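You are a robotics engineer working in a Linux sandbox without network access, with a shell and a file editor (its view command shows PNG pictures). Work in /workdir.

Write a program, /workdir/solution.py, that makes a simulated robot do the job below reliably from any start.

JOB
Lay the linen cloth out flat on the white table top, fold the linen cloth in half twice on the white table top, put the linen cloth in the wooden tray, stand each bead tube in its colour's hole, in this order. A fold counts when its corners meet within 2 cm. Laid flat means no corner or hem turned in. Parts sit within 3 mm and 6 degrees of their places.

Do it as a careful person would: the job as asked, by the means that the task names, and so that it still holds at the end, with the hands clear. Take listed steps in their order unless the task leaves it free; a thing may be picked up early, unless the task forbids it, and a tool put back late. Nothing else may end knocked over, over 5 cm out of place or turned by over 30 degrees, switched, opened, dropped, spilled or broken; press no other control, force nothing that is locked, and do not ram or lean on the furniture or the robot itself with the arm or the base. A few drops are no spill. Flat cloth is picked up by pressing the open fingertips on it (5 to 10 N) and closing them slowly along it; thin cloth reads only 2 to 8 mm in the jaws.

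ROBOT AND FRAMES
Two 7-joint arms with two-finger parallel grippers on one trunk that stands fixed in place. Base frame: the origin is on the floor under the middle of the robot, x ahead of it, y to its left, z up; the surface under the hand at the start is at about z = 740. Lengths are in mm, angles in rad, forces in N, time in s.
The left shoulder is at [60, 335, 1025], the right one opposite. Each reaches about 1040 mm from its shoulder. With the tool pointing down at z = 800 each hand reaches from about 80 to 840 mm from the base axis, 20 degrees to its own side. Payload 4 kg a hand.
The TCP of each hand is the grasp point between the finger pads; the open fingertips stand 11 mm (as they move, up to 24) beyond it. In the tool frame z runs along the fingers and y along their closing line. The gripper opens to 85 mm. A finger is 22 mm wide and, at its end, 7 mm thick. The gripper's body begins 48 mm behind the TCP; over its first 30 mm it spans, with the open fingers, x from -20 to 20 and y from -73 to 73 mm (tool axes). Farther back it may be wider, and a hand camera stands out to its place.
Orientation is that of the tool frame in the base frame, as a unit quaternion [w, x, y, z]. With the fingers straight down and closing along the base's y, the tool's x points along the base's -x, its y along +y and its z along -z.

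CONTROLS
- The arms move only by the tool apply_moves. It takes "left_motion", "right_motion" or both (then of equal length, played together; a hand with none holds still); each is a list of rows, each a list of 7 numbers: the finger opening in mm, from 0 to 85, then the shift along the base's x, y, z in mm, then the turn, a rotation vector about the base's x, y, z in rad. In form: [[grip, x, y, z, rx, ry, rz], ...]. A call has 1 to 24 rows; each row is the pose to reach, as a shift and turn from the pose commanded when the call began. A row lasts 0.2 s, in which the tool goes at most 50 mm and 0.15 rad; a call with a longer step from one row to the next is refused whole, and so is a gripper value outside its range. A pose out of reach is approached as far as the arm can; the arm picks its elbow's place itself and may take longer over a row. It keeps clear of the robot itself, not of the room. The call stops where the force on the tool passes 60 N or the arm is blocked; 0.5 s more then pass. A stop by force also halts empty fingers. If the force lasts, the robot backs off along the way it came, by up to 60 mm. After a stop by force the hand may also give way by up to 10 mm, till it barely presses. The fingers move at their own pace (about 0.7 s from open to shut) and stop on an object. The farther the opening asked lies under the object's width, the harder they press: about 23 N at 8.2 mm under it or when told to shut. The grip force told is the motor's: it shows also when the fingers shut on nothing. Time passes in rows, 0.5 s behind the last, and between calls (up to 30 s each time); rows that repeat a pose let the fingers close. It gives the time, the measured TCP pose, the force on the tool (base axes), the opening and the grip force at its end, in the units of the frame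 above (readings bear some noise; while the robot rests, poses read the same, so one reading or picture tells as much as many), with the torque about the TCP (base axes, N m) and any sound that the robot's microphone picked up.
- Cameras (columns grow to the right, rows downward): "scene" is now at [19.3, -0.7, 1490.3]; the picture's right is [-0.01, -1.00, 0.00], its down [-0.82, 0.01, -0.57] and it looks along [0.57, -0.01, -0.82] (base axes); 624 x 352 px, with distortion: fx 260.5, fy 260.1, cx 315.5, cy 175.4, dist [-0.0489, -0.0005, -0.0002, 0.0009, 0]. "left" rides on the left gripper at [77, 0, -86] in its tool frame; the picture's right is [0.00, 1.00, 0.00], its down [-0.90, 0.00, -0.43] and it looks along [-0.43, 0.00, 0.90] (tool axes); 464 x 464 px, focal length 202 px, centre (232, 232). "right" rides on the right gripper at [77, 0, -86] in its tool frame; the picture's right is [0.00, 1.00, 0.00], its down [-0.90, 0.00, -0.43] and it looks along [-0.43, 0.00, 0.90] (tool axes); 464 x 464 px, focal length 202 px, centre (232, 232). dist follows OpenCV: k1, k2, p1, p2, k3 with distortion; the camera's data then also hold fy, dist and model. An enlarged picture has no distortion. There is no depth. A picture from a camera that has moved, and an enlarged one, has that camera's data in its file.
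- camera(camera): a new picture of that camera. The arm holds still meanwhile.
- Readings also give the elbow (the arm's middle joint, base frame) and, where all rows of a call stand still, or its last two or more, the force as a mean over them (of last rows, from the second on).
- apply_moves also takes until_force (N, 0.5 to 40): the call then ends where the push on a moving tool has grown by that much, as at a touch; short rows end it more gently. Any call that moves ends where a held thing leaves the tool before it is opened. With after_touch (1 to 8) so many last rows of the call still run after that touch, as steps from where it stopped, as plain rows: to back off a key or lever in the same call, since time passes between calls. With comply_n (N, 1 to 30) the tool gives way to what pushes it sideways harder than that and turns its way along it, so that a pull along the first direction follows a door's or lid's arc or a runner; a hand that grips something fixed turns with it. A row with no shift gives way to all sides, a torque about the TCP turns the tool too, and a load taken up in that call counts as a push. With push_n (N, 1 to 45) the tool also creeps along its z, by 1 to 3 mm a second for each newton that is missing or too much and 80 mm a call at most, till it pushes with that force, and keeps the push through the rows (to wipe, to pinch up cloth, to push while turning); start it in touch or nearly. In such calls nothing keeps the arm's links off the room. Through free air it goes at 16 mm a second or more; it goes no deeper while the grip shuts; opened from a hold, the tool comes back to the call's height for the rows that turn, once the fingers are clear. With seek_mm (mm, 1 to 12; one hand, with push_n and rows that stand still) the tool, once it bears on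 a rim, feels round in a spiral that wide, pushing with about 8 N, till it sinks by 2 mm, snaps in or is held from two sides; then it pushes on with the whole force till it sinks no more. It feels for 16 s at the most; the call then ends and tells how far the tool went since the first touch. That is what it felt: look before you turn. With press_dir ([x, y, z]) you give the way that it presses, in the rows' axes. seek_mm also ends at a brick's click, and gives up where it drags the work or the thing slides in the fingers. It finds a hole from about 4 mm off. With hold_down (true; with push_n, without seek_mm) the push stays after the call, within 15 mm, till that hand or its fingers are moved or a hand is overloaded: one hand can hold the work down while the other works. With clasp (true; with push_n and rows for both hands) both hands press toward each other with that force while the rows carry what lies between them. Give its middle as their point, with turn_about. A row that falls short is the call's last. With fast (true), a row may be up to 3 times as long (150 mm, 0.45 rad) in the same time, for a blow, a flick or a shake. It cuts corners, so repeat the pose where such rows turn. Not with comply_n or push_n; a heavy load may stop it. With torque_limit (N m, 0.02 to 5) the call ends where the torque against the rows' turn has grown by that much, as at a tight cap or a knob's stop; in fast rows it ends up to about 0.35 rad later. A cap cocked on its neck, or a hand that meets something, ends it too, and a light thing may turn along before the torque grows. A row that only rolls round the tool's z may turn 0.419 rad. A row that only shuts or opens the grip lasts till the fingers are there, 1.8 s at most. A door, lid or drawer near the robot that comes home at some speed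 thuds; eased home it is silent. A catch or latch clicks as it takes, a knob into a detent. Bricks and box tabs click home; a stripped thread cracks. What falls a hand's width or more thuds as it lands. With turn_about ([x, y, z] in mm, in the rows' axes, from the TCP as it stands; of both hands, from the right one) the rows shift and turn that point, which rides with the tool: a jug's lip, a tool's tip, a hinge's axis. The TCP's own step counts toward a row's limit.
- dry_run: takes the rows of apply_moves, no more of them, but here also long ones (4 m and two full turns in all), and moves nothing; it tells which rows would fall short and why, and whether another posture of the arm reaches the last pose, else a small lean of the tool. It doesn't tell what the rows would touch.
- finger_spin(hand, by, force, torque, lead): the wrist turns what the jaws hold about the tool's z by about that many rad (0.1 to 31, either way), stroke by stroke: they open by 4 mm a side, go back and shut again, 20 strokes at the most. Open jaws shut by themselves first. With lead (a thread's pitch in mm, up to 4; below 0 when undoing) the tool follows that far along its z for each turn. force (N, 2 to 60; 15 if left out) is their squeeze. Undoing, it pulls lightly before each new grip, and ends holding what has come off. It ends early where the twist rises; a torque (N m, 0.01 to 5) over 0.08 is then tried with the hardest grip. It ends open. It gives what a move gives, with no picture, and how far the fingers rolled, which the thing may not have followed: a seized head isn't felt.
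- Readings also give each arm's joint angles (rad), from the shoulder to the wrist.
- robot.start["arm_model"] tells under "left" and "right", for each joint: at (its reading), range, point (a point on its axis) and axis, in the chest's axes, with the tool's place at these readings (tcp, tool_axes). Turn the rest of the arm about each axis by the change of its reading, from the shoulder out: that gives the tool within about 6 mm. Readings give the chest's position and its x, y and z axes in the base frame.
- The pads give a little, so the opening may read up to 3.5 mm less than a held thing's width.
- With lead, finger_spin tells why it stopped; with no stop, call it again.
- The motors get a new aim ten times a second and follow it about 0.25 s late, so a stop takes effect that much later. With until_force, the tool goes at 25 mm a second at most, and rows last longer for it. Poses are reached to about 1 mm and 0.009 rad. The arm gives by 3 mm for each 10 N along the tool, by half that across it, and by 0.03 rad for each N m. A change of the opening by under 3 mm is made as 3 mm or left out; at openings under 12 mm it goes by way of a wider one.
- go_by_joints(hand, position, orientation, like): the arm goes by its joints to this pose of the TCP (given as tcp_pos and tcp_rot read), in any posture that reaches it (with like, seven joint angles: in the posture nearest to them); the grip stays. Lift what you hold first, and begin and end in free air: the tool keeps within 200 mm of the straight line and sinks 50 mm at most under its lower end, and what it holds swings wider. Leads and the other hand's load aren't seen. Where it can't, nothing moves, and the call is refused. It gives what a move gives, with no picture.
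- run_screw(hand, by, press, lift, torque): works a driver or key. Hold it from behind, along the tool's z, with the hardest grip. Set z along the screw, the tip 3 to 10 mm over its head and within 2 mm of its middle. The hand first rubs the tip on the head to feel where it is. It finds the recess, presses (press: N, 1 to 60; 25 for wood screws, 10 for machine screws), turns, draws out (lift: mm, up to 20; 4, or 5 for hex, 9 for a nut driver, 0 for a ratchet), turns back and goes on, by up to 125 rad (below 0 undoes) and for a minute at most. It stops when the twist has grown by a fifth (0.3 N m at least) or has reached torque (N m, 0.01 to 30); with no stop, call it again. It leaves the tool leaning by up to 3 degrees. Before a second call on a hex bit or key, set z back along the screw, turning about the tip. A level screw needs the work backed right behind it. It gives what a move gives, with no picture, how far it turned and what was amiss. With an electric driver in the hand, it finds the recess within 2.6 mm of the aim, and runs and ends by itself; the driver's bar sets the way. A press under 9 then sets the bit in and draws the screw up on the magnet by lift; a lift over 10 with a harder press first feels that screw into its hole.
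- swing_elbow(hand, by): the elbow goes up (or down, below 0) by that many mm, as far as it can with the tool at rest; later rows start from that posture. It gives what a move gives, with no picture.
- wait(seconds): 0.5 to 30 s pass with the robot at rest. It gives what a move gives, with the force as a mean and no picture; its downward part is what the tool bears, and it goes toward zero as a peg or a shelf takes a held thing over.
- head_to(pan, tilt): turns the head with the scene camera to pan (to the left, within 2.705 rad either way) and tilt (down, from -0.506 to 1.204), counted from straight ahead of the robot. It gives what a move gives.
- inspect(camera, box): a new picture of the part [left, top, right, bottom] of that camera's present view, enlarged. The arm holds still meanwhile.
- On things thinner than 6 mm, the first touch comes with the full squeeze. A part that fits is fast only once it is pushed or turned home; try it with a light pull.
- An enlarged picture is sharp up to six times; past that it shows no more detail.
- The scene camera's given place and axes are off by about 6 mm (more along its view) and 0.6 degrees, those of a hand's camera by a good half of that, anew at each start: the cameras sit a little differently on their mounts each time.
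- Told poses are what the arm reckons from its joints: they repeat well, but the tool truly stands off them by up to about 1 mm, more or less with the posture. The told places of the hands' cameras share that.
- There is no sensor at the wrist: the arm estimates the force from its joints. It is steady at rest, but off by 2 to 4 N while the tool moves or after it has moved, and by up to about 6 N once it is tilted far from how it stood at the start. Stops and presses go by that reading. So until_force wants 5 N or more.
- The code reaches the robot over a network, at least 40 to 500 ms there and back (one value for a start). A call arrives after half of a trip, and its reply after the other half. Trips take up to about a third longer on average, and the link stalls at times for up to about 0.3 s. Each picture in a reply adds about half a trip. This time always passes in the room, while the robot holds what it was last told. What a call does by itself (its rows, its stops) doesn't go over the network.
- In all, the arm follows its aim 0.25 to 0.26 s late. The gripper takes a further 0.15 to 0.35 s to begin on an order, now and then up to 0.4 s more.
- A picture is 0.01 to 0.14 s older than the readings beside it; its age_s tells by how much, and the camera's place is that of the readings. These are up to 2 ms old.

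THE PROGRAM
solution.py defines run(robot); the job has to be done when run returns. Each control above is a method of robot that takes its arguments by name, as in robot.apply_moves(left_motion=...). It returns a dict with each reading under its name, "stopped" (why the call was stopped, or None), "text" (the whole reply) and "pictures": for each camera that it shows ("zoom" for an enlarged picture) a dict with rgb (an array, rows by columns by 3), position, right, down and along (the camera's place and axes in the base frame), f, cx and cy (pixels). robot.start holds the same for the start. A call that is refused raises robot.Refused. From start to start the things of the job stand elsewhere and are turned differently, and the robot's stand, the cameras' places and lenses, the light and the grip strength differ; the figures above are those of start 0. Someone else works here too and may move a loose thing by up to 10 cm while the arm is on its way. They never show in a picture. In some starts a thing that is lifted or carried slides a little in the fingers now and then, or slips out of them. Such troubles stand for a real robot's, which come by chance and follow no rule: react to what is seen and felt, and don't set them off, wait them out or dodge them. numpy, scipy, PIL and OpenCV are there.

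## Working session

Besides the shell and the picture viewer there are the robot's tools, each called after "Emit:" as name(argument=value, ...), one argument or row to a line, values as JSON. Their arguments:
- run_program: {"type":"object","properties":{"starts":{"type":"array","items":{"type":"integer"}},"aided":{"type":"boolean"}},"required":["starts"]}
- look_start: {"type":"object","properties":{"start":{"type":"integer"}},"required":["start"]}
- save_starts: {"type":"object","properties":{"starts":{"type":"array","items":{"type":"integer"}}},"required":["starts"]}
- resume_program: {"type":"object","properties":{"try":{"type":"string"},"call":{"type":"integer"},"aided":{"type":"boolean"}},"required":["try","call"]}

Start 0 reads:
clock: 0.0
left_tcp_pos: [439.0, 136.8, 1060.7]
left_tcp_rot: [0.0, 0.0, 1.0, 0.0]
left_ft_force: [0.0, 0.0, 0.0]
left_torque: [0.0, 0.0, 0.0]
left_finger_gap: 85.2
left_grasp_force: 0.2
left_joint angles: [-0.009, 0.354, -0.684, 1.461, 0.223, 1.405, 2.457]
left_elbow: [202.0, 337.8, 1420.9]
right_tcp_pos: [480.7, -253.9, 1022.0]
right_tcp_rot: [0.001, 0.001, 1.0, 0.0]
right_ft_force: [0.0, 0.0, 0.0]
right_torque: [0.0, 0.0, 0.0]
right_finger_gap: 85.2
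right_grasp_force: 0.1
right_joint angles: [-0.555, 0.572, -1.204, 1.541, 0.539, 1.4, 2.452]
right_elbow: [243.9, -455.0, 1381.8]
chest position: [0.0, 0.1, 1024.8]
chest axes: [[1.0, -0.0002, 0.0], [0.0002, 1.0, 0.0], [0.0, 0.0, 1.0]]
head pan, tilt: [-0.009, 0.963]
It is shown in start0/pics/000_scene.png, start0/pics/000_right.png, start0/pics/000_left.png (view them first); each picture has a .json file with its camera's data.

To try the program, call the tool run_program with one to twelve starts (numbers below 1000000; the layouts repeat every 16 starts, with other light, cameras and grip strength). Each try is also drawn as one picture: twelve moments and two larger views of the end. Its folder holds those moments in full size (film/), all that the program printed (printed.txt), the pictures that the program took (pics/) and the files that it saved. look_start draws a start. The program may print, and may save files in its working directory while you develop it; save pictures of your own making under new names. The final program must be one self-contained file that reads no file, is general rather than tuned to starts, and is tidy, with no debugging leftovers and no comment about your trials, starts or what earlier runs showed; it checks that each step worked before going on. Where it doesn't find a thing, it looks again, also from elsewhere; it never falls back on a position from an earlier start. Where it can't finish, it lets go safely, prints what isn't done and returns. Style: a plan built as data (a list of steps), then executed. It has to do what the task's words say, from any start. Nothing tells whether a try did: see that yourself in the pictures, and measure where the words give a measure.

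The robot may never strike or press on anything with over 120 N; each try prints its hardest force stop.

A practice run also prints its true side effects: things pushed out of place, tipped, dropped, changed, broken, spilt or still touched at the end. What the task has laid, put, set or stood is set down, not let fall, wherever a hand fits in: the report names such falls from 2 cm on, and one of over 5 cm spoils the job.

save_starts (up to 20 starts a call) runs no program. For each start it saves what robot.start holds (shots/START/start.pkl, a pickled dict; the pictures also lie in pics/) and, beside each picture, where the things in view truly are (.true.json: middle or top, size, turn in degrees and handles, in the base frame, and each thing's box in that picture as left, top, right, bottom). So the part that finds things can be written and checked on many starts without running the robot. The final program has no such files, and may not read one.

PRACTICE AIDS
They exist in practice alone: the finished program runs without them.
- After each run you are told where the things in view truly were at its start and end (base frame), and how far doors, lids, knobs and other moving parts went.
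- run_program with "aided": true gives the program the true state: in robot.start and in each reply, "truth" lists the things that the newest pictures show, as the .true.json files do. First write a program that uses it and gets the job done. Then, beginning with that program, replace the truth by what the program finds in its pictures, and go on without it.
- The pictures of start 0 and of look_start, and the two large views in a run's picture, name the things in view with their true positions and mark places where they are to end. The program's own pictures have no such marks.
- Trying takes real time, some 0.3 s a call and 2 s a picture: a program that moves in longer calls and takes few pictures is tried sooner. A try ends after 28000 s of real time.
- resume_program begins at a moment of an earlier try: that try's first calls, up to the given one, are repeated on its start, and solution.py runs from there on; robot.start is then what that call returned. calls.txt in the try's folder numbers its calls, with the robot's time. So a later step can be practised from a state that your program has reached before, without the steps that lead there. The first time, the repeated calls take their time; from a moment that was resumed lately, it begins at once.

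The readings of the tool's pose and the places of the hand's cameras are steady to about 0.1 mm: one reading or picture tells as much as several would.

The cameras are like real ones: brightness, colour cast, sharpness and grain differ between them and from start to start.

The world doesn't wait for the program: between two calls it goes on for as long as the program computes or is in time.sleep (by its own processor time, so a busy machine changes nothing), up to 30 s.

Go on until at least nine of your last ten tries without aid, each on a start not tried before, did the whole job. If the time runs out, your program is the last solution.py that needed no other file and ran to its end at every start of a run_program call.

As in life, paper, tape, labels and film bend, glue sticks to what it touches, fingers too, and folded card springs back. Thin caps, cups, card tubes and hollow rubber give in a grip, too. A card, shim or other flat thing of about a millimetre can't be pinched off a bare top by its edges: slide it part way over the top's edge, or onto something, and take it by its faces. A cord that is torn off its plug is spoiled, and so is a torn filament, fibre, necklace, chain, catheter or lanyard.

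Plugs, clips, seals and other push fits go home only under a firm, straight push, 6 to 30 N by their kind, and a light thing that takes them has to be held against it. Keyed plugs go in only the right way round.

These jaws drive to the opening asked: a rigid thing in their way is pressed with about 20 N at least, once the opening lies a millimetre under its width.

```bash
cd /workdir; ls -laR . | head -50; cat start0/pics/*.json; nproc; free -g; python3 -c "import cv2, scipy, numpy; print(cv2.__version__, scipy.__version__, numpy.__version__)"; python3 --version
```

```text
.:
total 16
drwxr-xr-x  4 agent agent 4096 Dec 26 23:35 .
drwxr-xr-x 22 root  root  4096 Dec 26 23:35 ..
drwxr-xr-x  2 agent agent 4096 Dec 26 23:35 pics
drwxr-xr-x  3 agent agent 4096 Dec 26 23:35 start0

./pics:
total 8
drwxr-xr-x 2 agent agent 4096 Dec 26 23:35 .
drwxr-xr-x 4 agent agent 4096 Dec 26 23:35 ..

./start0:
total 12
drwxr-xr-x 3 agent agent 4096 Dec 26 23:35 .
drwxr-xr-x 4 agent agent 4096 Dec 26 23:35 ..
drwxr-xr-x 2 agent agent 4096 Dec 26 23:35 pics

./start0/pics:
total 976
drwxr-xr-x 2 agent agent   4096 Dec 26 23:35 .
drwxr-xr-x 3 agent agent   4096 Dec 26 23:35 ..
-rw-r--r-- 1 agent agent    193 Jan  1  1970 000_left.json
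-rw-r--r-- 1 agent agent 338618 Jan  1  1970 000_left.png
-rw-r--r-- 1 agent agent    194 Jan  1  1970 000_right.json
-rw-r--r-- 1 agent agent 282350 Jan  1  1970 000_right.png
-rw-r--r-- 1 agent agent    270 Jan  1  1970 000_scene.json
-rw-r--r-- 1 agent agent 356335 Jan  1  1970 000_scene.png
{"position": [362.2, 137.4, 1146.9], "right": [0.0005, 1.0, 0.0015], "down": [0.9027, -0.0011, 0.4302], "along": [0.4302, 0.0011, -0.9027], "f": 202.4, "cx": 232.0, "cy": 232.0, "age_s": 0.037}{"position": [404.9, -254.5, 1107.7], "right": [0.0026, 1.0, 0.0018], "down": [0.9019, -0.0031, 0.4319], "along": [0.4319, 0.0005, -0.9019], "f": 202.4, "cx": 232.0, "cy": 232.0, "age_s": 0.041}{"position": [19.3, -0.7, 1490.3], "right": [-0.0093, -1.0, 0.0], "down": [-0.8209, 0.0076, -0.571], "along": [0.571, -0.0053, -0.8209], "f": 260.5, "cx": 315.5, "cy": 175.4, "fy": 260.1, "dist": [-0.0489, -0.0005, -0.0002, 0.0009, 0], "model": "radial", "age_s": 0.034}2
               total        used        free      shared  buff/cache   available
Mem:               3           0           3           0           0           3
Swap:              0           0           0
4.12.0 1.16.1 2.3.5
Python 3.13.15
```

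View /workdir/start0/pics/000_scene.png

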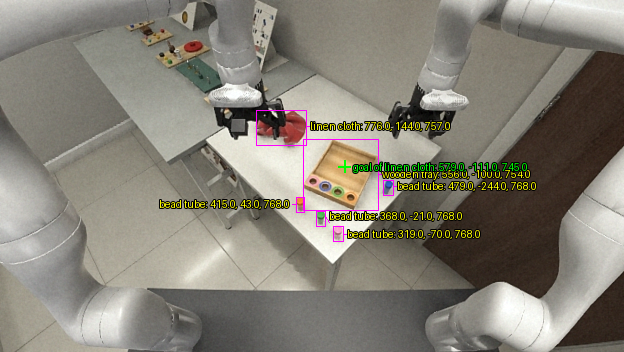

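View /workdir/start0/pics/000_left.png

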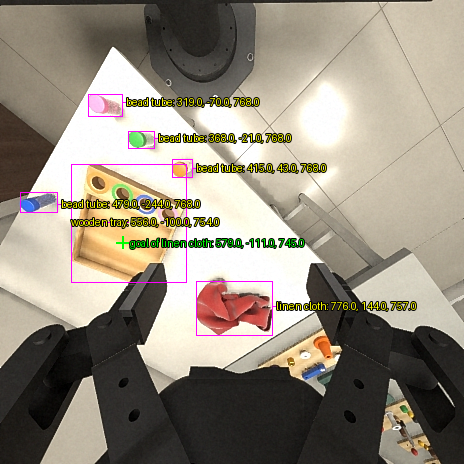

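View /workdir/start0/pics/000_right.png

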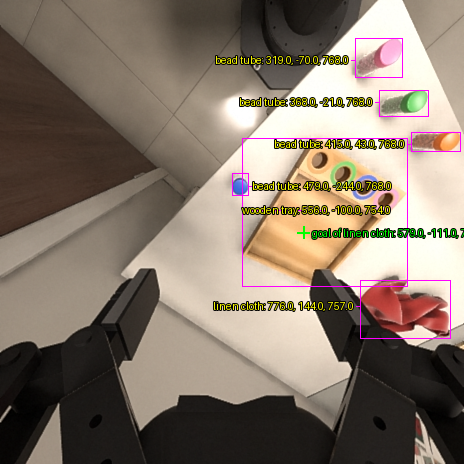

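Emit:
save_starts(
  starts=[0,1,2,3,4,5,6,7,8,9,10,11,12,13,14,15],
)

```text
shots/0: start.pkl, pics/000_scene.true.json, pics/000_right.true.json, pics/000_left.true.json
shots/1: start.pkl, pics/000_scene.true.json, pics/000_right.true.json, pics/000_left.true.json
shots/2: start.pkl, pics/000_scene.true.json, pics/000_right.true.json, pics/000_left.true.json
shots/3: start.pkl, pics/000_scene.true.json, pics/000_right.true.json, pics/000_left.true.json
shots/4: start.pkl, pics/000_scene.true.json, pics/000_right.true.json, pics/000_left.true.json
shots/5: start.pkl, pics/000_scene.true.json, pics/000_right.true.json, pics/000_left.true.json
shots/6: start.pkl, pics/000_scene.true.json, pics/000_right.true.json, pics/000_left.true.json
shots/7: start.pkl, pics/000_scene.true.json, pics/000_right.true.json, pics/000_left.true.json
shots/8: start.pkl, pics/000_scene.true.json, pics/000_right.true.json, pics/000_left.true.json
shots/9: start.pkl, pics/000_scene.true.json, pics/000_right.true.json, pics/000_left.true.json
shots/10: start.pkl, pics/000_scene.true.json, pics/000_right.true.json, pics/000_left.true.json
shots/11: start.pkl, pics/000_scene.true.json, pics/000_right.true.json, pics/000_left.true.json
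shots/12: start.pkl, pics/000_scene.true.json, pics/000_right.true.json, pics/000_left.true.json
shots/13: start.pkl, pics/000_scene.true.json, pics/000_right.true.json, pics/000_left.true.json
shots/14: start.pkl, pics/000_scene.true.json, pics/000_right.true.json, pics/000_left.true.json
shots/15: start.pkl, pics/000_scene.true.json, pics/000_right.true.json, pics/000_left.true.json
```

```bash
cd /workdir; ls shots/0/pics; cat shots/0/pics/000_scene.true.json; echo; python3 -c "
import pickle
d=pickle.load(open('shots/0/start.pkl','rb'))
for k,v in d.items():
    if k=='pictures':
        for c,p in v.items(): print(c,{a:(b.shape if a=='rgb' else b) for a,b in p.items()})
    else: print(k,repr(v))
"
python3 -c "
import cv2,numpy as np
ims=[cv2.imread(f'shots/{i}/pics/000_scene.png') for i in range(16)]
for i,im in enumerate(ims): cv2.putText(im,str(i),(5,30),0,1,(0,0,255),2)
cv2.imwrite('/tmp/a.png',np.vstack([np.hstack(ims[i*2:i*2+2]) for i in range(4)]))
cv2.imwrite('/tmp/b.png',np.vstack([np.hstack(ims[i*2:i*2+2]) for i in range(4,8)]))
"
```

```text
000_left.json
000_left.png
000_left.true.json
000_right.json
000_right.png
000_right.true.json
000_scene.json
000_scene.png
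000_scene.true.json
{"time_s": 0.0, "things": [{"name": "linen cloth", "centre": [776.0, 144.0, 757.0], "corners": [[674.0, 103.0, 766.0], [753.0, 37.0, 744.0], [895.0, 91.0, 741.0], [784.0, 238.0, 745.0]], "top_z": 796.0, "own_corners": [[784.0, 238.0, 745.0], [760.0, 166.0, 742.0], [674.0, 103.0, 766.0], [895.0, 91.0, 741.0]], "lies_open": 0.34, "box": [256, 110, 306, 145]}, {"name": "white table top", "top": [704.0, -35.0, 740.0], "size": [680.0, 625.0], "yaw": -135.0}, {"name": "wooden tray", "top": [579.0, -111.0, 745.0], "size": [174.0, 174.0], "yaw": 63.0}, {"name": "wooden tray", "centre": [556.0, -100.0, 754.0], "size": [184.0, 234.0, 28.0], "yaw": 63.0, "tilt": 0, "foot_top_z": [740.0, 768.0], "box": [303, 139, 378, 210]}, {"name": "bead tube", "centre": [415.0, 43.0, 768.0], "size": [24.0, 24.0, 56.0], "yaw": 97.0, "tilt": 0, "foot_top_z": [740.0, 796.0], "box": [296, 197, 304, 212]}, {"name": "bead tube", "centre": [368.0, -21.0, 768.0], "size": [24.0, 24.0, 56.0], "yaw": 110.0, "tilt": 0, "foot_top_z": [740.0, 796.0], "box": [316, 211, 325, 226]}, {"name": "bead tube", "centre": [479.0, -244.0, 768.0], "size": [24.0, 24.0, 56.0], "yaw": -166.0, "tilt": 0, "foot_top_z": [740.0, 796.0], "box": [383, 180, 393, 195]}, {"name": "bead tube", "centre": [319.0, -70.0, 768.0], "size": [24.0, 24.0, 56.0], "yaw": -160.0, "tilt": 0, "foot_top_z": [740.0, 796.0], "box": [333, 226, 343, 241]}]}
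stopped None
text 'clock: 0.0\nleft_tcp_pos: [439.0, 136.8, 1060.7]\nleft_tcp_rot: [0.0, 0.0, 1.0, 0.0]\nleft_ft_force: [0.0, 0.0, 0.0]\nleft_torque: [0.0, 0.0, 0.0]\nleft_finger_gap: 85.2\nleft_grasp_force: 0.2\nleft_joint angles: [-0.009, 0.354, -0.684, 1.461, 0.223, 1.405, 2.457]\nleft_elbow: [202.0, 337.8, 1420.9]\nright_tcp_pos: [480.7, -253.9, 1022.0]\nright_tcp_rot: [0.001, 0.001, 1.0, 0.0]\nright_ft_force: [0.0, 0.0, 0.0]\nright_torque: [0.0, 0.0, 0.0]\nright_finger_gap: 85.2\nright_grasp_force: 0.1\nright_joint angles: [-0.555, 0.572, -1.204, 1.541, 0.539, 1.4, 2.452]\nright_elbow: [243.9, -455.0, 1381.8]\nchest position: [0.0, 0.1, 1024.8]\nchest axes: [[1.0, -0.0002, 0.0], [0.0002, 1.0, 0.0], [0.0, 0.0, 1.0]]\nhead pan, tilt: [-0.009, 0.963]'
clock 0.0
left_tcp_pos [439.0, 136.8, 1060.7]
left_tcp_rot [0.0, 0.0, 1.0, 0.0]
left_ft_force [0.0, 0.0, 0.0]
left_torque [0.0, 0.0, 0.0]
left_finger_gap 85.2
left_grasp_force 0.2
left_joint angles [-0.009, 0.354, -0.684, 1.461, 0.223, 1.405, 2.457]
left_elbow [202.0, 337.8, 1420.9]
right_tcp_pos [480.7, -253.9, 1022.0]
right_tcp_rot [0.001, 0.001, 1.0, 0.0]
right_ft_force [0.0, 0.0, 0.0]
right_torque [0.0, 0.0, 0.0]
right_finger_gap 85.2
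right_grasp_force 0.1
right_joint angles [-0.555, 0.572, -1.204, 1.541, 0.539, 1.4, 2.452]
right_elbow [243.9, -455.0, 1381.8]
chest position [0.0, 0.1, 1024.8]
chest axes [[1.0, -0.0002, 0.0], [0.0002, 1.0, 0.0], [0.0, 0.0, 1.0]]
head pan, tilt [-0.009, 0.963]
scene {'position': array([ 1.9300e+01, -7.0000e-01,  1.4903e+03]), 'right': array([-0.0093, -1.    ,  0.    ]), 'down': array([-0.8209,  0.0076, -0.571 ]), 'along': array([ 0.571 , -0.0053, -0.8209]), 'f': 260.5, 'cx': 315.5, 'cy': 175.4, 'fy': 260.1, 'dist': array([-0.0489, -0.0005, -0.0002,  0.0009,  0.    ]), 'model': 'radial', 'age_s': 0.034, 'rgb': (352, 624, 3)}
right {'position': array([ 404.9, -254.5, 1107.7]), 'right': array([0.0026, 1.    , 0.0018]), 'down': array([ 0.9019, -0.0031,  0.4319]), 'along': array([ 4.319e-01,  5.000e-04, -9.019e-01]), 'f': 202.4, 'cx': 232.0, 'cy': 232.0, 'age_s': 0.041, 'rgb': (464, 464, 3)}
left {'position': array([ 362.2,  137.4, 1146.9]), 'right': array([5.0e-04, 1.0e+00, 1.5e-03]), 'down': array([ 0.9027, -0.0011,  0.4302]), 'along': array([ 0.4302,  0.0011, -0.9027]), 'f': 202.4, 'cx': 232.0, 'cy': 232.0, 'age_s': 0.037, 'rgb': (464, 464, 3)}
arm_model {'left': {'at': [-0.0082, 0.355, -0.68452, 1.46084, 0.2241, 1.40516, 2.45812], 'range': [[-3.05433, 3.05433], [-2.19911, 2.19911], [-3.05433, 3.05433], [0.03491, 2.53073], [-3.05433, 3.05433], [-2.04204, 2.04204], [-3.05433, 3.05433]], 'point': [[60.0, 330.0, -128.4], [60.0, 335.4, 0.0], [133.0, 342.3, 197.3], [202.4, 338.0, 395.9], [358.2, 203.3, 363.0], [439.1, 137.2, 345.5], [439.0, 137.0, 178.1]], 'axis': [[0.0, 0.0, -1.0], [-0.0081, 1.0, 0.0], [0.3476, 0.0028, 0.9377], [0.5865, 0.7796, -0.2198], [0.7653, -0.6222, -0.1648], [0.6308, 0.7759, -0.0005], [-0.0003, -0.0005, -1.0]], 'slides': [False, False, False, False, False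, False, False], 'tcp': [438.9, 137.0, 36.0], 'tool_axes': [[-1.0, -0.0009, 0.0003], [-0.0009, 1.0, -0.0005], [-0.0003, -0.0005, -1.0]]}, 'right': {'at': [-0.55467, 0.57212, -1.2034, 1.54165, 0.53966, 1.39923, 2.45219], 'range': [[-3.05433, 3.05433], [-2.19911, 2.19911], [-3.05433, 3.05433], [0.03491, 2.53073], [-3.05433, 3.05433], [-2.04204, 2.04204], [-3.05433, 3.05433]], 'point': [[60.0, -330.0, -128.4], [57.2, -334.6, 0.0], [150.6, -400.0, 176.9], [244.4, -455.4, 357.0], [400.0, -320.4, 324.8], [480.6, -254.0, 306.8], [480.7, -253.9, 139.4]], 'axis': [[0.0, 0.0, 1.0], [0.5266, 0.8501, 0.0], [-0.4602, 0.2851, -0.8408], [-0.4779, 0.7185, 0.5053], [-0.7613, -0.6257, 0.1698], [-0.6351, 0.7724, -0.0013], [-0.0016, 0.0003, 1.0]], 'slides': [False, False, False, False, False, False, False], 'tcp': [481.0, -253.9, -2.7], 'tool_axes': [[-1.0, 0.0013, -0.0016], [0.0013, 1.0, -0.0003], [0.0016, -0.0003, -1.0]]}}
```

View /tmp/a.png

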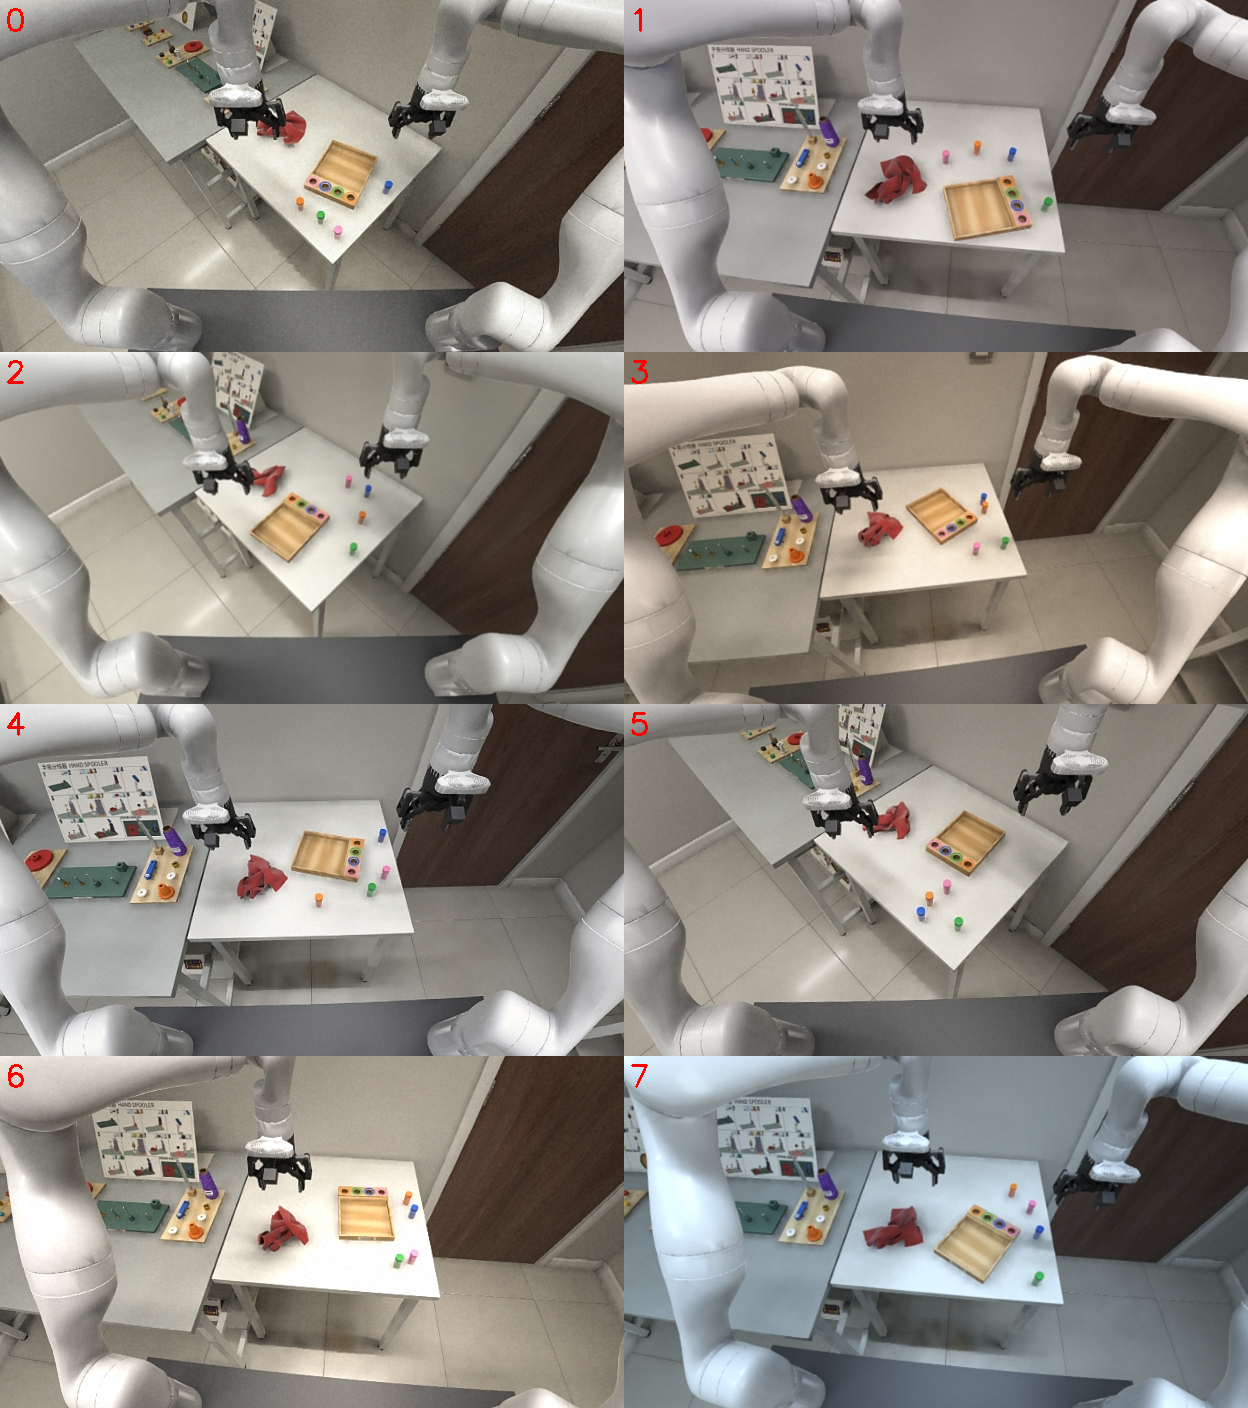

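View /tmp/b.png

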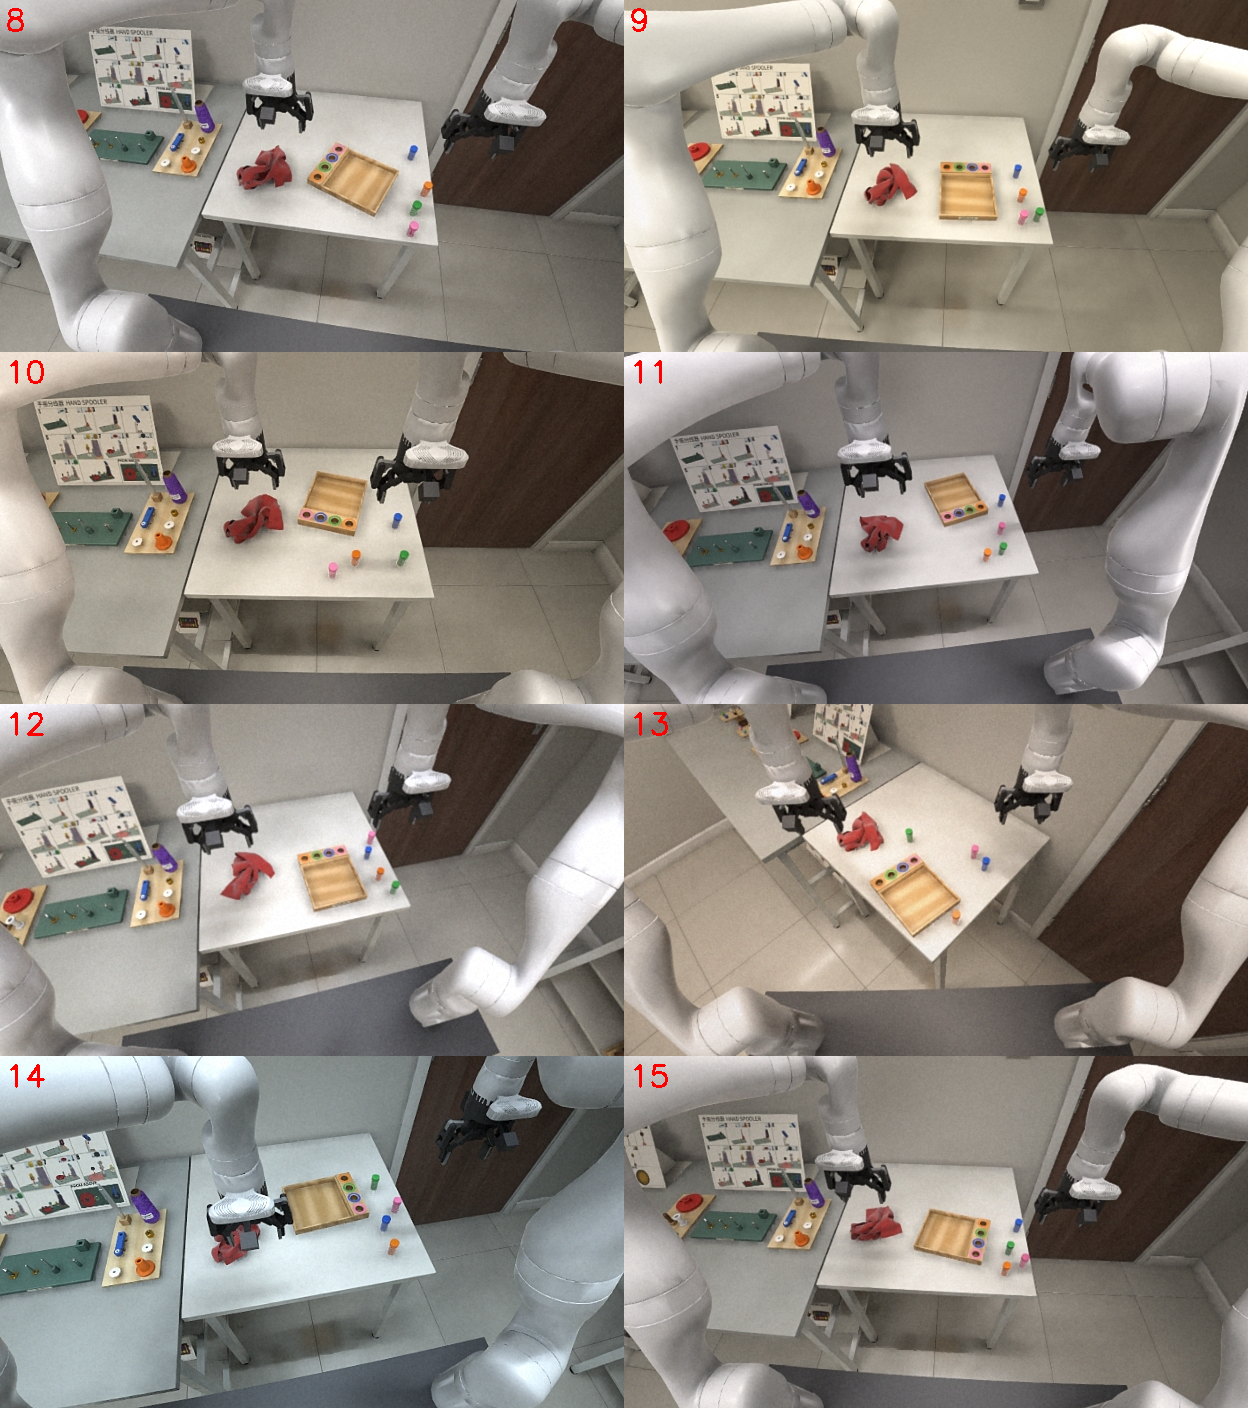

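```bash
cd /workdir; cat > /tmp/map.py <<'E'
import json,cv2,numpy as np,pickle
tiles=[]
for i in range(16):
    T=json.load(open(f'shots/{i}/pics/000_scene.true.json'))['things']
    d=pickle.load(open(f'shots/{i}/start.pkl','rb'))
    im=np.full((400,400,3),255,np.uint8)
    s=1/3.2
    P=lambda p:(int(200-p[1]*s),int(390-p[0]*s))
    def rect(c,sz,yaw,col):
        a=np.radians(yaw);u=np.array([np.cos(a),np.sin(a)]);v=np.array([-u[1],u[0]])
        pts=[np.array(c[:2])+u*sz[0]/2*x+v*sz[1]/2*y for x,y in[(1,1),(1,-1),(-1,-1),(-1,1)]]
        cv2.polylines(im,[np.array([P(p) for p in pts])],True,col,1)
    print(i,d['left_tcp_pos'],d['right_tcp_pos'],d['head pan, tilt'],d['chest position'])
    for t in T:
        if t['name']=='white table top': rect(t['top'],t['size'],t['yaw'],(0,0,0)); print('   ',t)
        elif t['name']=='wooden tray':
            rect(t.get('top',t.get('centre')),t['size'],t['yaw'],(0,120,200))
        elif t['name']=='bead tube': cv2.circle(im,P(t['centre']),4,(255,0,0),-1)
        elif t['name']=='linen cloth':
            cv2.polylines(im,[np.array([P(p) for p in t['corners']])],True,(0,0,255),1)
            for p in t['own_corners']: cv2.circle(im,P(p),2,(0,0,255),-1)
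            print('   ',t['centre'],t['top_z'],t['lies_open'],t['own_corners'])
        else: print(t)
    for y in(335,-335):
        cv2.circle(im,P((60,y)),4,(0,150,0),-1); cv2.circle(im,P((60,y)),int(850*s),(0,200,0),1)
    cv2.putText(im,str(i),(5,30),0,1,(0,0,255),2)
    tiles.append(im)
cv2.imwrite('/tmp/a.png',np.vstack([np.hstack(tiles[i*4:i*4+4]) for i in range(4)]))
E
python3 /tmp/map.py
```

```text
0 [439.0, 136.8, 1060.7] [480.7, -253.9, 1022.0] [-0.009, 0.963] [0.0, 0.1, 1024.8]
    [776.0, 144.0, 757.0] 796.0 0.34 [[784.0, 238.0, 745.0], [760.0, 166.0, 742.0], [674.0, 103.0, 766.0], [895.0, 91.0, 741.0]]
    {'name': 'white table top', 'top': [704.0, -35.0, 740.0], 'size': [680.0, 625.0], 'yaw': -135.0}
1 [516.3, 169.0, 986.2] [535.3, -326.6, 991.4] [0.094, 0.932] [-0.0, -0.1, 1024.8]
    [546.0, 195.0, 757.0] 796.0 0.31 [[469.0, 286.0, 776.0], [521.0, 196.0, 741.0], [511.0, 145.0, 741.0], [631.0, 279.0, 741.0]]
    {'name': 'white table top', 'top': [672.0, 23.0, 740.0], 'size': [680.0, 625.0], 'yaw': -90.0}
{'name': 'cone holder', 'centre': [513.0, 468.0, 774.0], 'size': [50.0, 50.0, 46.0], 'yaw': -90.0, 'tilt': 0, 'foot_top_z': [751.0, 797.0], 'box': [183, 173, 199, 190]}
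{'name': 'tension disc', 'centre': [577.0, 468.0, 762.0], 'size': [30.0, 30.0, 7.0], 'yaw': -90.0, 'tilt': 0, 'foot_top_z': [759.0, 766.0], 'box': [193, 163, 202, 170]}
{'name': 'violet cord cone', 'centre': [693.0, 468.0, 813.0], 'size': [52.0, 52.0, 125.0], 'yaw': -90.0, 'tilt': 0, 'foot_top_z': [751.0, 876.0], 'box': [194, 116, 216, 148]}
{'name': 'tension weight', 'centre': [629.0, 468.0, 759.0], 'size': [21.0, 21.0, 16.0], 'yaw': -90.0, 'tilt': 0, 'foot_top_z': [751.0, 767.0], 'box': [199, 152, 207, 159]}
{'name': 'spooler parts board', 'centre': [605.0, 508.0, 757.0], 'size': [156.0, 250.0, 35.0], 'yaw': -90.0, 'tilt': 0, 'foot_top_z': [740.0, 775.0], 'box': [155, 135, 223, 194]}
{'name': 'tension disc', 'centre': [511.0, 548.0, 762.0], 'size': [30.0, 30.0, 7.0], 'yaw': -90.0, 'tilt': 0, 'foot_top_z': [759.0, 766.0], 'box': [163, 176, 173, 184]}
{'name': 'guide mast', 'centre': [695.0, 548.0, 835.0], 'size': [10.0, 10.0, 168.0], 'yaw': -90.0, 'tilt': 0, 'foot_top_z': [751.0, 919.0], 'box': [170, 106, 189, 139]}
{'name': 'guide arm', 'centre': [604.0, 548.0, 765.0], 'size': [21.0, 79.0, 12.0], 'yaw': -90.0, 'tilt': 0, 'foot_top_z': [759.0, 771.0], 'box': [172, 148, 186, 168]}
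2 [489.3, 237.5, 995.1] [512.3, -181.2, 1032.5] [0.002, 0.97] [-0.2, -0.1, 1024.8]
    [778.0, 224.0, 760.0] 794.0 0.27 [[786.0, 315.0, 766.0], [762.0, 252.0, 742.0], [696.0, 223.0, 741.0], [881.0, 178.0, 741.0]]
    {'name': 'white table top', 'top': [704.0, 36.0, 740.0], 'size': [680.0, 625.0], 'yaw': -135.0}
3 [524.9, 140.9, 1003.5] [518.8, -353.0, 1007.1] [-0.117, 0.883] [-0.1, 0.1, 1024.7]
    [661.0, 131.0, 759.0] 790.0 0.23 [[594.0, 188.0, 759.0], [635.0, 125.0, 741.0], [608.0, 78.0, 741.0], [745.0, 173.0, 741.0]]
    {'name': 'white table top', 'top': [723.0, -27.0, 740.0], 'size': [680.0, 625.0], 'yaw': -90.0}
{'name': 'cone holder', 'centre': [563.0, 418.0, 774.0], 'size': [50.0, 50.0, 46.0], 'yaw': -90.0, 'tilt': 0, 'foot_top_z': [751.0, 797.0], 'box': [164, 195, 181, 212]}
{'name': 'tension disc', 'centre': [627.0, 418.0, 762.0], 'size': [30.0, 30.0, 7.0], 'yaw': -90.0, 'tilt': 0, 'foot_top_z': [759.0, 766.0], 'box': [171, 186, 180, 192]}
{'name': 'tension weight', 'centre': [679.0, 418.0, 759.0], 'size': [21.0, 21.0, 16.0], 'yaw': -90.0, 'tilt': 0, 'foot_top_z': [751.0, 767.0], 'box': [176, 175, 183, 182]}
{'name': 'violet cord cone', 'centre': [743.0, 418.0, 813.0], 'size': [52.0, 52.0, 125.0], 'yaw': -90.0, 'tilt': 0, 'foot_top_z': [751.0, 876.0], 'box': [166, 143, 190, 172]}
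{'name': 'spooler parts board', 'centre': [655.0, 458.0, 757.0], 'size': [156.0, 250.0, 35.0], 'yaw': -90.0, 'tilt': 0, 'foot_top_z': [740.0, 775.0], 'box': [138, 160, 196, 219]}
{'name': 'tension disc', 'centre': [561.0, 498.0, 762.0], 'size': [30.0, 30.0, 7.0], 'yaw': -90.0, 'tilt': 0, 'foot_top_z': [759.0, 766.0], 'box': [144, 202, 154, 210]}
{'name': 'guide arm', 'centre': [654.0, 498.0, 765.0], 'size': [21.0, 79.0, 12.0], 'yaw': -90.0, 'tilt': 0, 'foot_top_z': [759.0, 771.0], 'box': [150, 175, 162, 194]}
4 [506.2, 198.0, 982.7] [469.9, -273.2, 1071.8] [-0.04, 0.941] [-0.0, -0.1, 1024.7]
    [567.0, 162.0, 760.0] 792.0 0.23 [[488.0, 203.0, 762.0], [552.0, 154.0, 741.0], [514.0, 107.0, 741.0], [656.0, 209.0, 741.0]]
    {'name': 'white table top', 'top': [672.0, 23.0, 740.0], 'size': [680.0, 625.0], 'yaw': -90.0}
{'name': 'cone holder', 'centre': [513.0, 468.0, 774.0], 'size': [50.0, 50.0, 46.0], 'yaw': -90.0, 'tilt': 0, 'foot_top_z': [751.0, 797.0], 'box': [158, 179, 175, 196]}
{'name': 'tension disc', 'centre': [577.0, 468.0, 762.0], 'size': [30.0, 30.0, 7.0], 'yaw': -90.0, 'tilt': 0, 'foot_top_z': [759.0, 766.0], 'box': [166, 168, 176, 175]}
{'name': 'tension weight', 'centre': [629.0, 468.0, 759.0], 'size': [21.0, 21.0, 16.0], 'yaw': -90.0, 'tilt': 0, 'foot_top_z': [751.0, 767.0], 'box': [172, 157, 180, 164]}
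{'name': 'violet cord cone', 'centre': [693.0, 468.0, 813.0], 'size': [52.0, 52.0, 125.0], 'yaw': -90.0, 'tilt': 0, 'foot_top_z': [751.0, 876.0], 'box': [162, 121, 187, 153]}
{'name': 'spooler parts board', 'centre': [605.0, 508.0, 757.0], 'size': [156.0, 250.0, 35.0], 'yaw': -90.0, 'tilt': 0, 'foot_top_z': [740.0, 775.0], 'box': [130, 142, 194, 200]}
{'name': 'tension disc', 'centre': [511.0, 548.0, 762.0], 'size': [30.0, 30.0, 7.0], 'yaw': -90.0, 'tilt': 0, 'foot_top_z': [759.0, 766.0], 'box': [137, 184, 147, 193]}
{'name': 'guide arm', 'centre': [604.0, 548.0, 765.0], 'size': [21.0, 79.0, 12.0], 'yaw': -90.0, 'tilt': 0, 'foot_top_z': [759.0, 771.0], 'box': [144, 156, 158, 176]}
{'name': 'guide mast', 'centre': [695.0, 548.0, 835.0], 'size': [10.0, 10.0, 168.0], 'yaw': -90.0, 'tilt': 0, 'foot_top_z': [751.0, 919.0], 'box': [135, 114, 160, 146]}
5 [507.4, 194.4, 988.5] [482.0, -251.4, 1076.5] [-0.019, 0.977] [-0.0, -0.1, 1024.7]
    [796.0, 151.0, 758.0] 794.0 0.26 [[816.0, 271.0, 760.0], [774.0, 167.0, 742.0], [711.0, 125.0, 741.0], [886.0, 130.0, 741.0]]
    {'name': 'white table top', 'top': [704.0, -35.0, 740.0], 'size': [680.0, 625.0], 'yaw': -135.0}
6 [524.7, 139.4, 1029.0] [362.3, -694.1, 1047.8] [0.091, 0.904] [0.1, -0.0, 1024.8]
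    [598.0, 176.0, 760.0] 797.0 0.23 [[524.0, 236.0, 767.0], [574.0, 170.0, 743.0], [555.0, 97.0, 741.0], [676.0, 229.0, 741.0]]
    {'name': 'white table top', 'top': [722.0, 23.0, 740.0], 'size': [680.0, 625.0], 'yaw': -90.0}
{'name': 'cone holder', 'centre': [563.0, 468.0, 774.0], 'size': [50.0, 50.0, 46.0], 'yaw': -90.0, 'tilt': 0, 'foot_top_z': [751.0, 797.0], 'box': [188, 166, 204, 183]}
{'name': 'tension disc', 'centre': [627.0, 468.0, 762.0], 'size': [30.0, 30.0, 7.0], 'yaw': -90.0, 'tilt': 0, 'foot_top_z': [759.0, 766.0], 'box': [197, 157, 206, 165]}
7 [531.2, 115.2, 1014.2] [516.3, -293.8, 989.2] [0.093, 0.93] [-0.2, 0.2, 1024.9]
    [562.0, 198.0, 757.0] 793.0 0.31 [[555.0, 320.0, 741.0], [534.0, 204.0, 743.0], [505.0, 167.0, 741.0], [665.0, 238.0, 741.0]]
    {'name': 'white table top', 'top': [672.0, 23.0, 740.0], 'size': [680.0, 625.0], 'yaw': -90.0}
{'name': 'cone holder', 'centre': [513.0, 468.0, 774.0], 'size': [50.0, 50.0, 46.0], 'yaw': -90.0, 'tilt': 0, 'foot_top_z': [751.0, 797.0], 'box': [183, 169, 199, 186]}
{'name': 'tension disc', 'centre': [577.0, 468.0, 762.0], 'size': [30.0, 30.0, 7.0], 'yaw': -90.0, 'tilt': 0, 'foot_top_z': [759.0, 766.0], 'box': [192, 159, 201, 166]}
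{'name': 'violet cord cone', 'centre': [693.0, 468.0, 813.0], 'size': [52.0, 52.0, 125.0], 'yaw': -90.0, 'tilt': 0, 'foot_top_z': [751.0, 876.0], 'box': [193, 112, 215, 145]}
{'name': 'tension weight', 'centre': [629.0, 468.0, 759.0], 'size': [21.0, 21.0, 16.0], 'yaw': -90.0, 'tilt': 0, 'foot_top_z': [751.0, 767.0], 'box': [199, 148, 206, 155]}
8 [516.5, 170.5, 1024.0] [484.6, -246.6, 1042.3] [0.145, 0.897] [-0.1, 0.2, 1024.9]
    [585.0, 263.0, 759.0] 791.0 0.27 [[524.0, 332.0, 750.0], [550.0, 265.0, 742.0], [529.0, 218.0, 743.0], [678.0, 305.0, 741.0]]
    {'name': 'white table top', 'top': [722.0, 73.0, 740.0], 'size': [680.0, 625.0], 'yaw': -90.0}
{'name': 'cone holder', 'centre': [563.0, 518.0, 774.0], 'size': [50.0, 50.0, 46.0], 'yaw': -90.0, 'tilt': 0, 'foot_top_z': [751.0, 797.0], 'box': [181, 156, 197, 173]}
{'name': 'tension disc', 'centre': [627.0, 518.0, 762.0], 'size': [30.0, 30.0, 7.0], 'yaw': -90.0, 'tilt': 0, 'foot_top_z': [759.0, 766.0], 'box': [191, 147, 201, 154]}
9 [522.8, 150.5, 1031.2] [541.9, -315.4, 989.4] [0.044, 0.84] [-0.1, 0.1, 1024.7]
    [646.0, 210.0, 759.0] 791.0 0.24 [[570.0, 267.0, 770.0], [619.0, 205.0, 743.0], [597.0, 145.0, 741.0], [725.0, 242.0, 741.0]]
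    {'name': 'white table top', 'top': [772.0, 23.0, 740.0], 'size': [680.0, 625.0], 'yaw': -90.0}
{'name': 'cone holder', 'centre': [613.0, 468.0, 774.0], 'size': [50.0, 50.0, 46.0], 'yaw': -90.0, 'tilt': 0, 'foot_top_z': [751.0, 797.0], 'box': [182, 179, 198, 196]}
{'name': 'tension disc', 'centre': [677.0, 468.0, 762.0], 'size': [30.0, 30.0, 7.0], 'yaw': -90.0, 'tilt': 0, 'foot_top_z': [759.0, 766.0], 'box': [191, 171, 200, 177]}
10 [523.2, 146.4, 997.7] [425.8, -175.1, 1061.4] [0.01, 0.923] [-0.1, -0.1, 1024.8]
    [605.0, 203.0, 757.0] 792.0 0.29 [[540.0, 278.0, 748.0], [564.0, 204.0, 742.0], [576.0, 159.0, 750.0], [706.0, 233.0, 741.0]]
    {'name': 'white table top', 'top': [672.0, 23.0, 740.0], 'size': [680.0, 625.0], 'yaw': -90.0}
{'name': 'cone holder', 'centre': [513.0, 468.0, 774.0], 'size': [50.0, 50.0, 46.0], 'yaw': -90.0, 'tilt': 0, 'foot_top_z': [751.0, 797.0], 'box': [155, 180, 173, 198]}
{'name': 'tension disc', 'centre': [577.0, 468.0, 762.0], 'size': [30.0, 30.0, 7.0], 'yaw': -90.0, 'tilt': 0, 'foot_top_z': [759.0, 766.0], 'box': [164, 169, 174, 177]}
{'name': 'violet cord cone', 'centre': [693.0, 468.0, 813.0], 'size': [52.0, 52.0, 125.0], 'yaw': -90.0, 'tilt': 0, 'foot_top_z': [751.0, 876.0], 'box': [162, 118, 188, 152]}
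{'name': 'tension weight', 'centre': [629.0, 468.0, 759.0], 'size': [21.0, 21.0, 16.0], 'yaw': -90.0, 'tilt': 0, 'foot_top_z': [751.0, 767.0], 'box': [170, 157, 179, 165]}
{'name': 'spooler parts board', 'centre': [605.0, 508.0, 757.0], 'size': [156.0, 250.0, 35.0], 'yaw': -90.0, 'tilt': 0, 'foot_top_z': [740.0, 775.0], 'box': [123, 140, 195, 203]}
11 [451.6, 85.5, 1082.3] [509.2, -366.0, 1005.4] [-0.108, 0.927] [-0.0, -0.2, 1024.8]
    [579.0, 160.0, 759.0] 790.0 0.24 [[495.0, 197.0, 754.0], [546.0, 131.0, 740.0], [540.0, 94.0, 741.0], [649.0, 191.0, 742.0]]
    {'name': 'white table top', 'top': [673.0, -27.0, 740.0], 'size': [680.0, 625.0], 'yaw': -90.0}
12 [452.0, 86.5, 1059.0] [442.1, -315.4, 1054.9] [-0.232, 0.948] [0.0, -0.1, 1024.6]
    [606.0, 96.0, 757.0] 789.0 0.28 [[546.0, 201.0, 741.0], [580.0, 91.0, 741.0], [572.0, 19.0, 741.0], [670.0, 156.0, 741.0]]
    {'name': 'white table top', 'top': [673.0, -77.0, 740.0], 'size': [680.0, 625.0], 'yaw': -90.0}
{'name': 'cone holder', 'centre': [513.0, 368.0, 774.0], 'size': [50.0, 50.0, 46.0], 'yaw': -90.0, 'tilt': 0, 'foot_top_z': [751.0, 797.0], 'box': [158, 197, 175, 213]}
{'name': 'tension disc', 'centre': [577.0, 368.0, 762.0], 'size': [30.0, 30.0, 7.0], 'yaw': -90.0, 'tilt': 0, 'foot_top_z': [759.0, 766.0], 'box': [163, 185, 173, 193]}
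{'name': 'violet cord cone', 'centre': [693.0, 368.0, 813.0], 'size': [52.0, 52.0, 125.0], 'yaw': -90.0, 'tilt': 0, 'foot_top_z': [751.0, 876.0], 'box': [151, 138, 178, 169]}
{'name': 'tension weight', 'centre': [629.0, 368.0, 759.0], 'size': [21.0, 21.0, 16.0], 'yaw': -90.0, 'tilt': 0, 'foot_top_z': [751.0, 767.0], 'box': [165, 174, 173, 181]}
13 [470.7, 271.5, 1028.0] [499.9, -214.0, 1017.8] [-0.04, 0.991] [0.1, -0.0, 1024.7]
    [705.0, 270.0, 759.0] 790.0 0.24 [[651.0, 339.0, 750.0], [668.0, 269.0, 743.0], [636.0, 232.0, 741.0], [800.0, 291.0, 741.0]]
    {'name': 'white table top', 'top': [704.0, 36.0, 740.0], 'size': [680.0, 625.0], 'yaw': -135.0}
14 [375.4, 32.6, 1012.7] [462.7, -422.9, 1063.0] [-0.185, 0.941] [-0.1, -0.1, 1024.8]
    [570.0, 117.0, 758.0] 808.0 0.24 [[493.0, 165.0, 757.0], [534.0, 121.0, 741.0], [550.0, 56.0, 754.0], [650.0, 192.0, 741.0]]
    {'name': 'white table top', 'top': [673.0, -77.0, 740.0], 'size': [680.0, 625.0], 'yaw': -90.0}
{'name': 'cone holder', 'centre': [513.0, 368.0, 774.0], 'size': [50.0, 50.0, 46.0], 'yaw': -90.0, 'tilt': 0, 'foot_top_z': [751.0, 797.0], 'box': [135, 202, 155, 221]}
15 [497.2, 221.1, 1036.7] [474.3, -266.4, 1009.4] [0.052, 0.881] [0.1, -0.1, 1024.6]
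    [643.0, 272.0, 758.0] 791.0 0.28 [[610.0, 366.0, 744.0], [607.0, 282.0, 740.0], [595.0, 244.0, 746.0], [739.0, 332.0, 741.0]]
    {'name': 'white table top', 'top': [722.0, 73.0, 740.0], 'size': [680.0, 625.0], 'yaw': -90.0}
{'name': 'cone holder', 'centre': [563.0, 518.0, 774.0], 'size': [50.0, 50.0, 46.0], 'yaw': -90.0, 'tilt': 0, 'foot_top_z': [751.0, 797.0], 'box': [170, 174, 185, 191]}
{'name': 'tension disc', 'centre': [627.0, 518.0, 762.0], 'size': [30.0, 30.0, 7.0], 'yaw': -90.0, 'tilt': 0, 'foot_top_z': [759.0, 766.0], 'box': [179, 165, 188, 173]}
{'name': 'tension weight', 'centre': [679.0, 518.0, 759.0], 'size': [21.0, 21.0, 16.0], 'yaw': -90.0, 'tilt': 0, 'foot_top_z': [751.0, 767.0], 'box': [185, 156, 192, 163]}
{'name': 'violet cord cone', 'centre': [743.0, 518.0, 813.0], 'size': [52.0, 52.0, 125.0], 'yaw': -90.0, 'tilt': 0, 'foot_top_z': [751.0, 876.0], 'box': [180, 122, 201, 152]}
```

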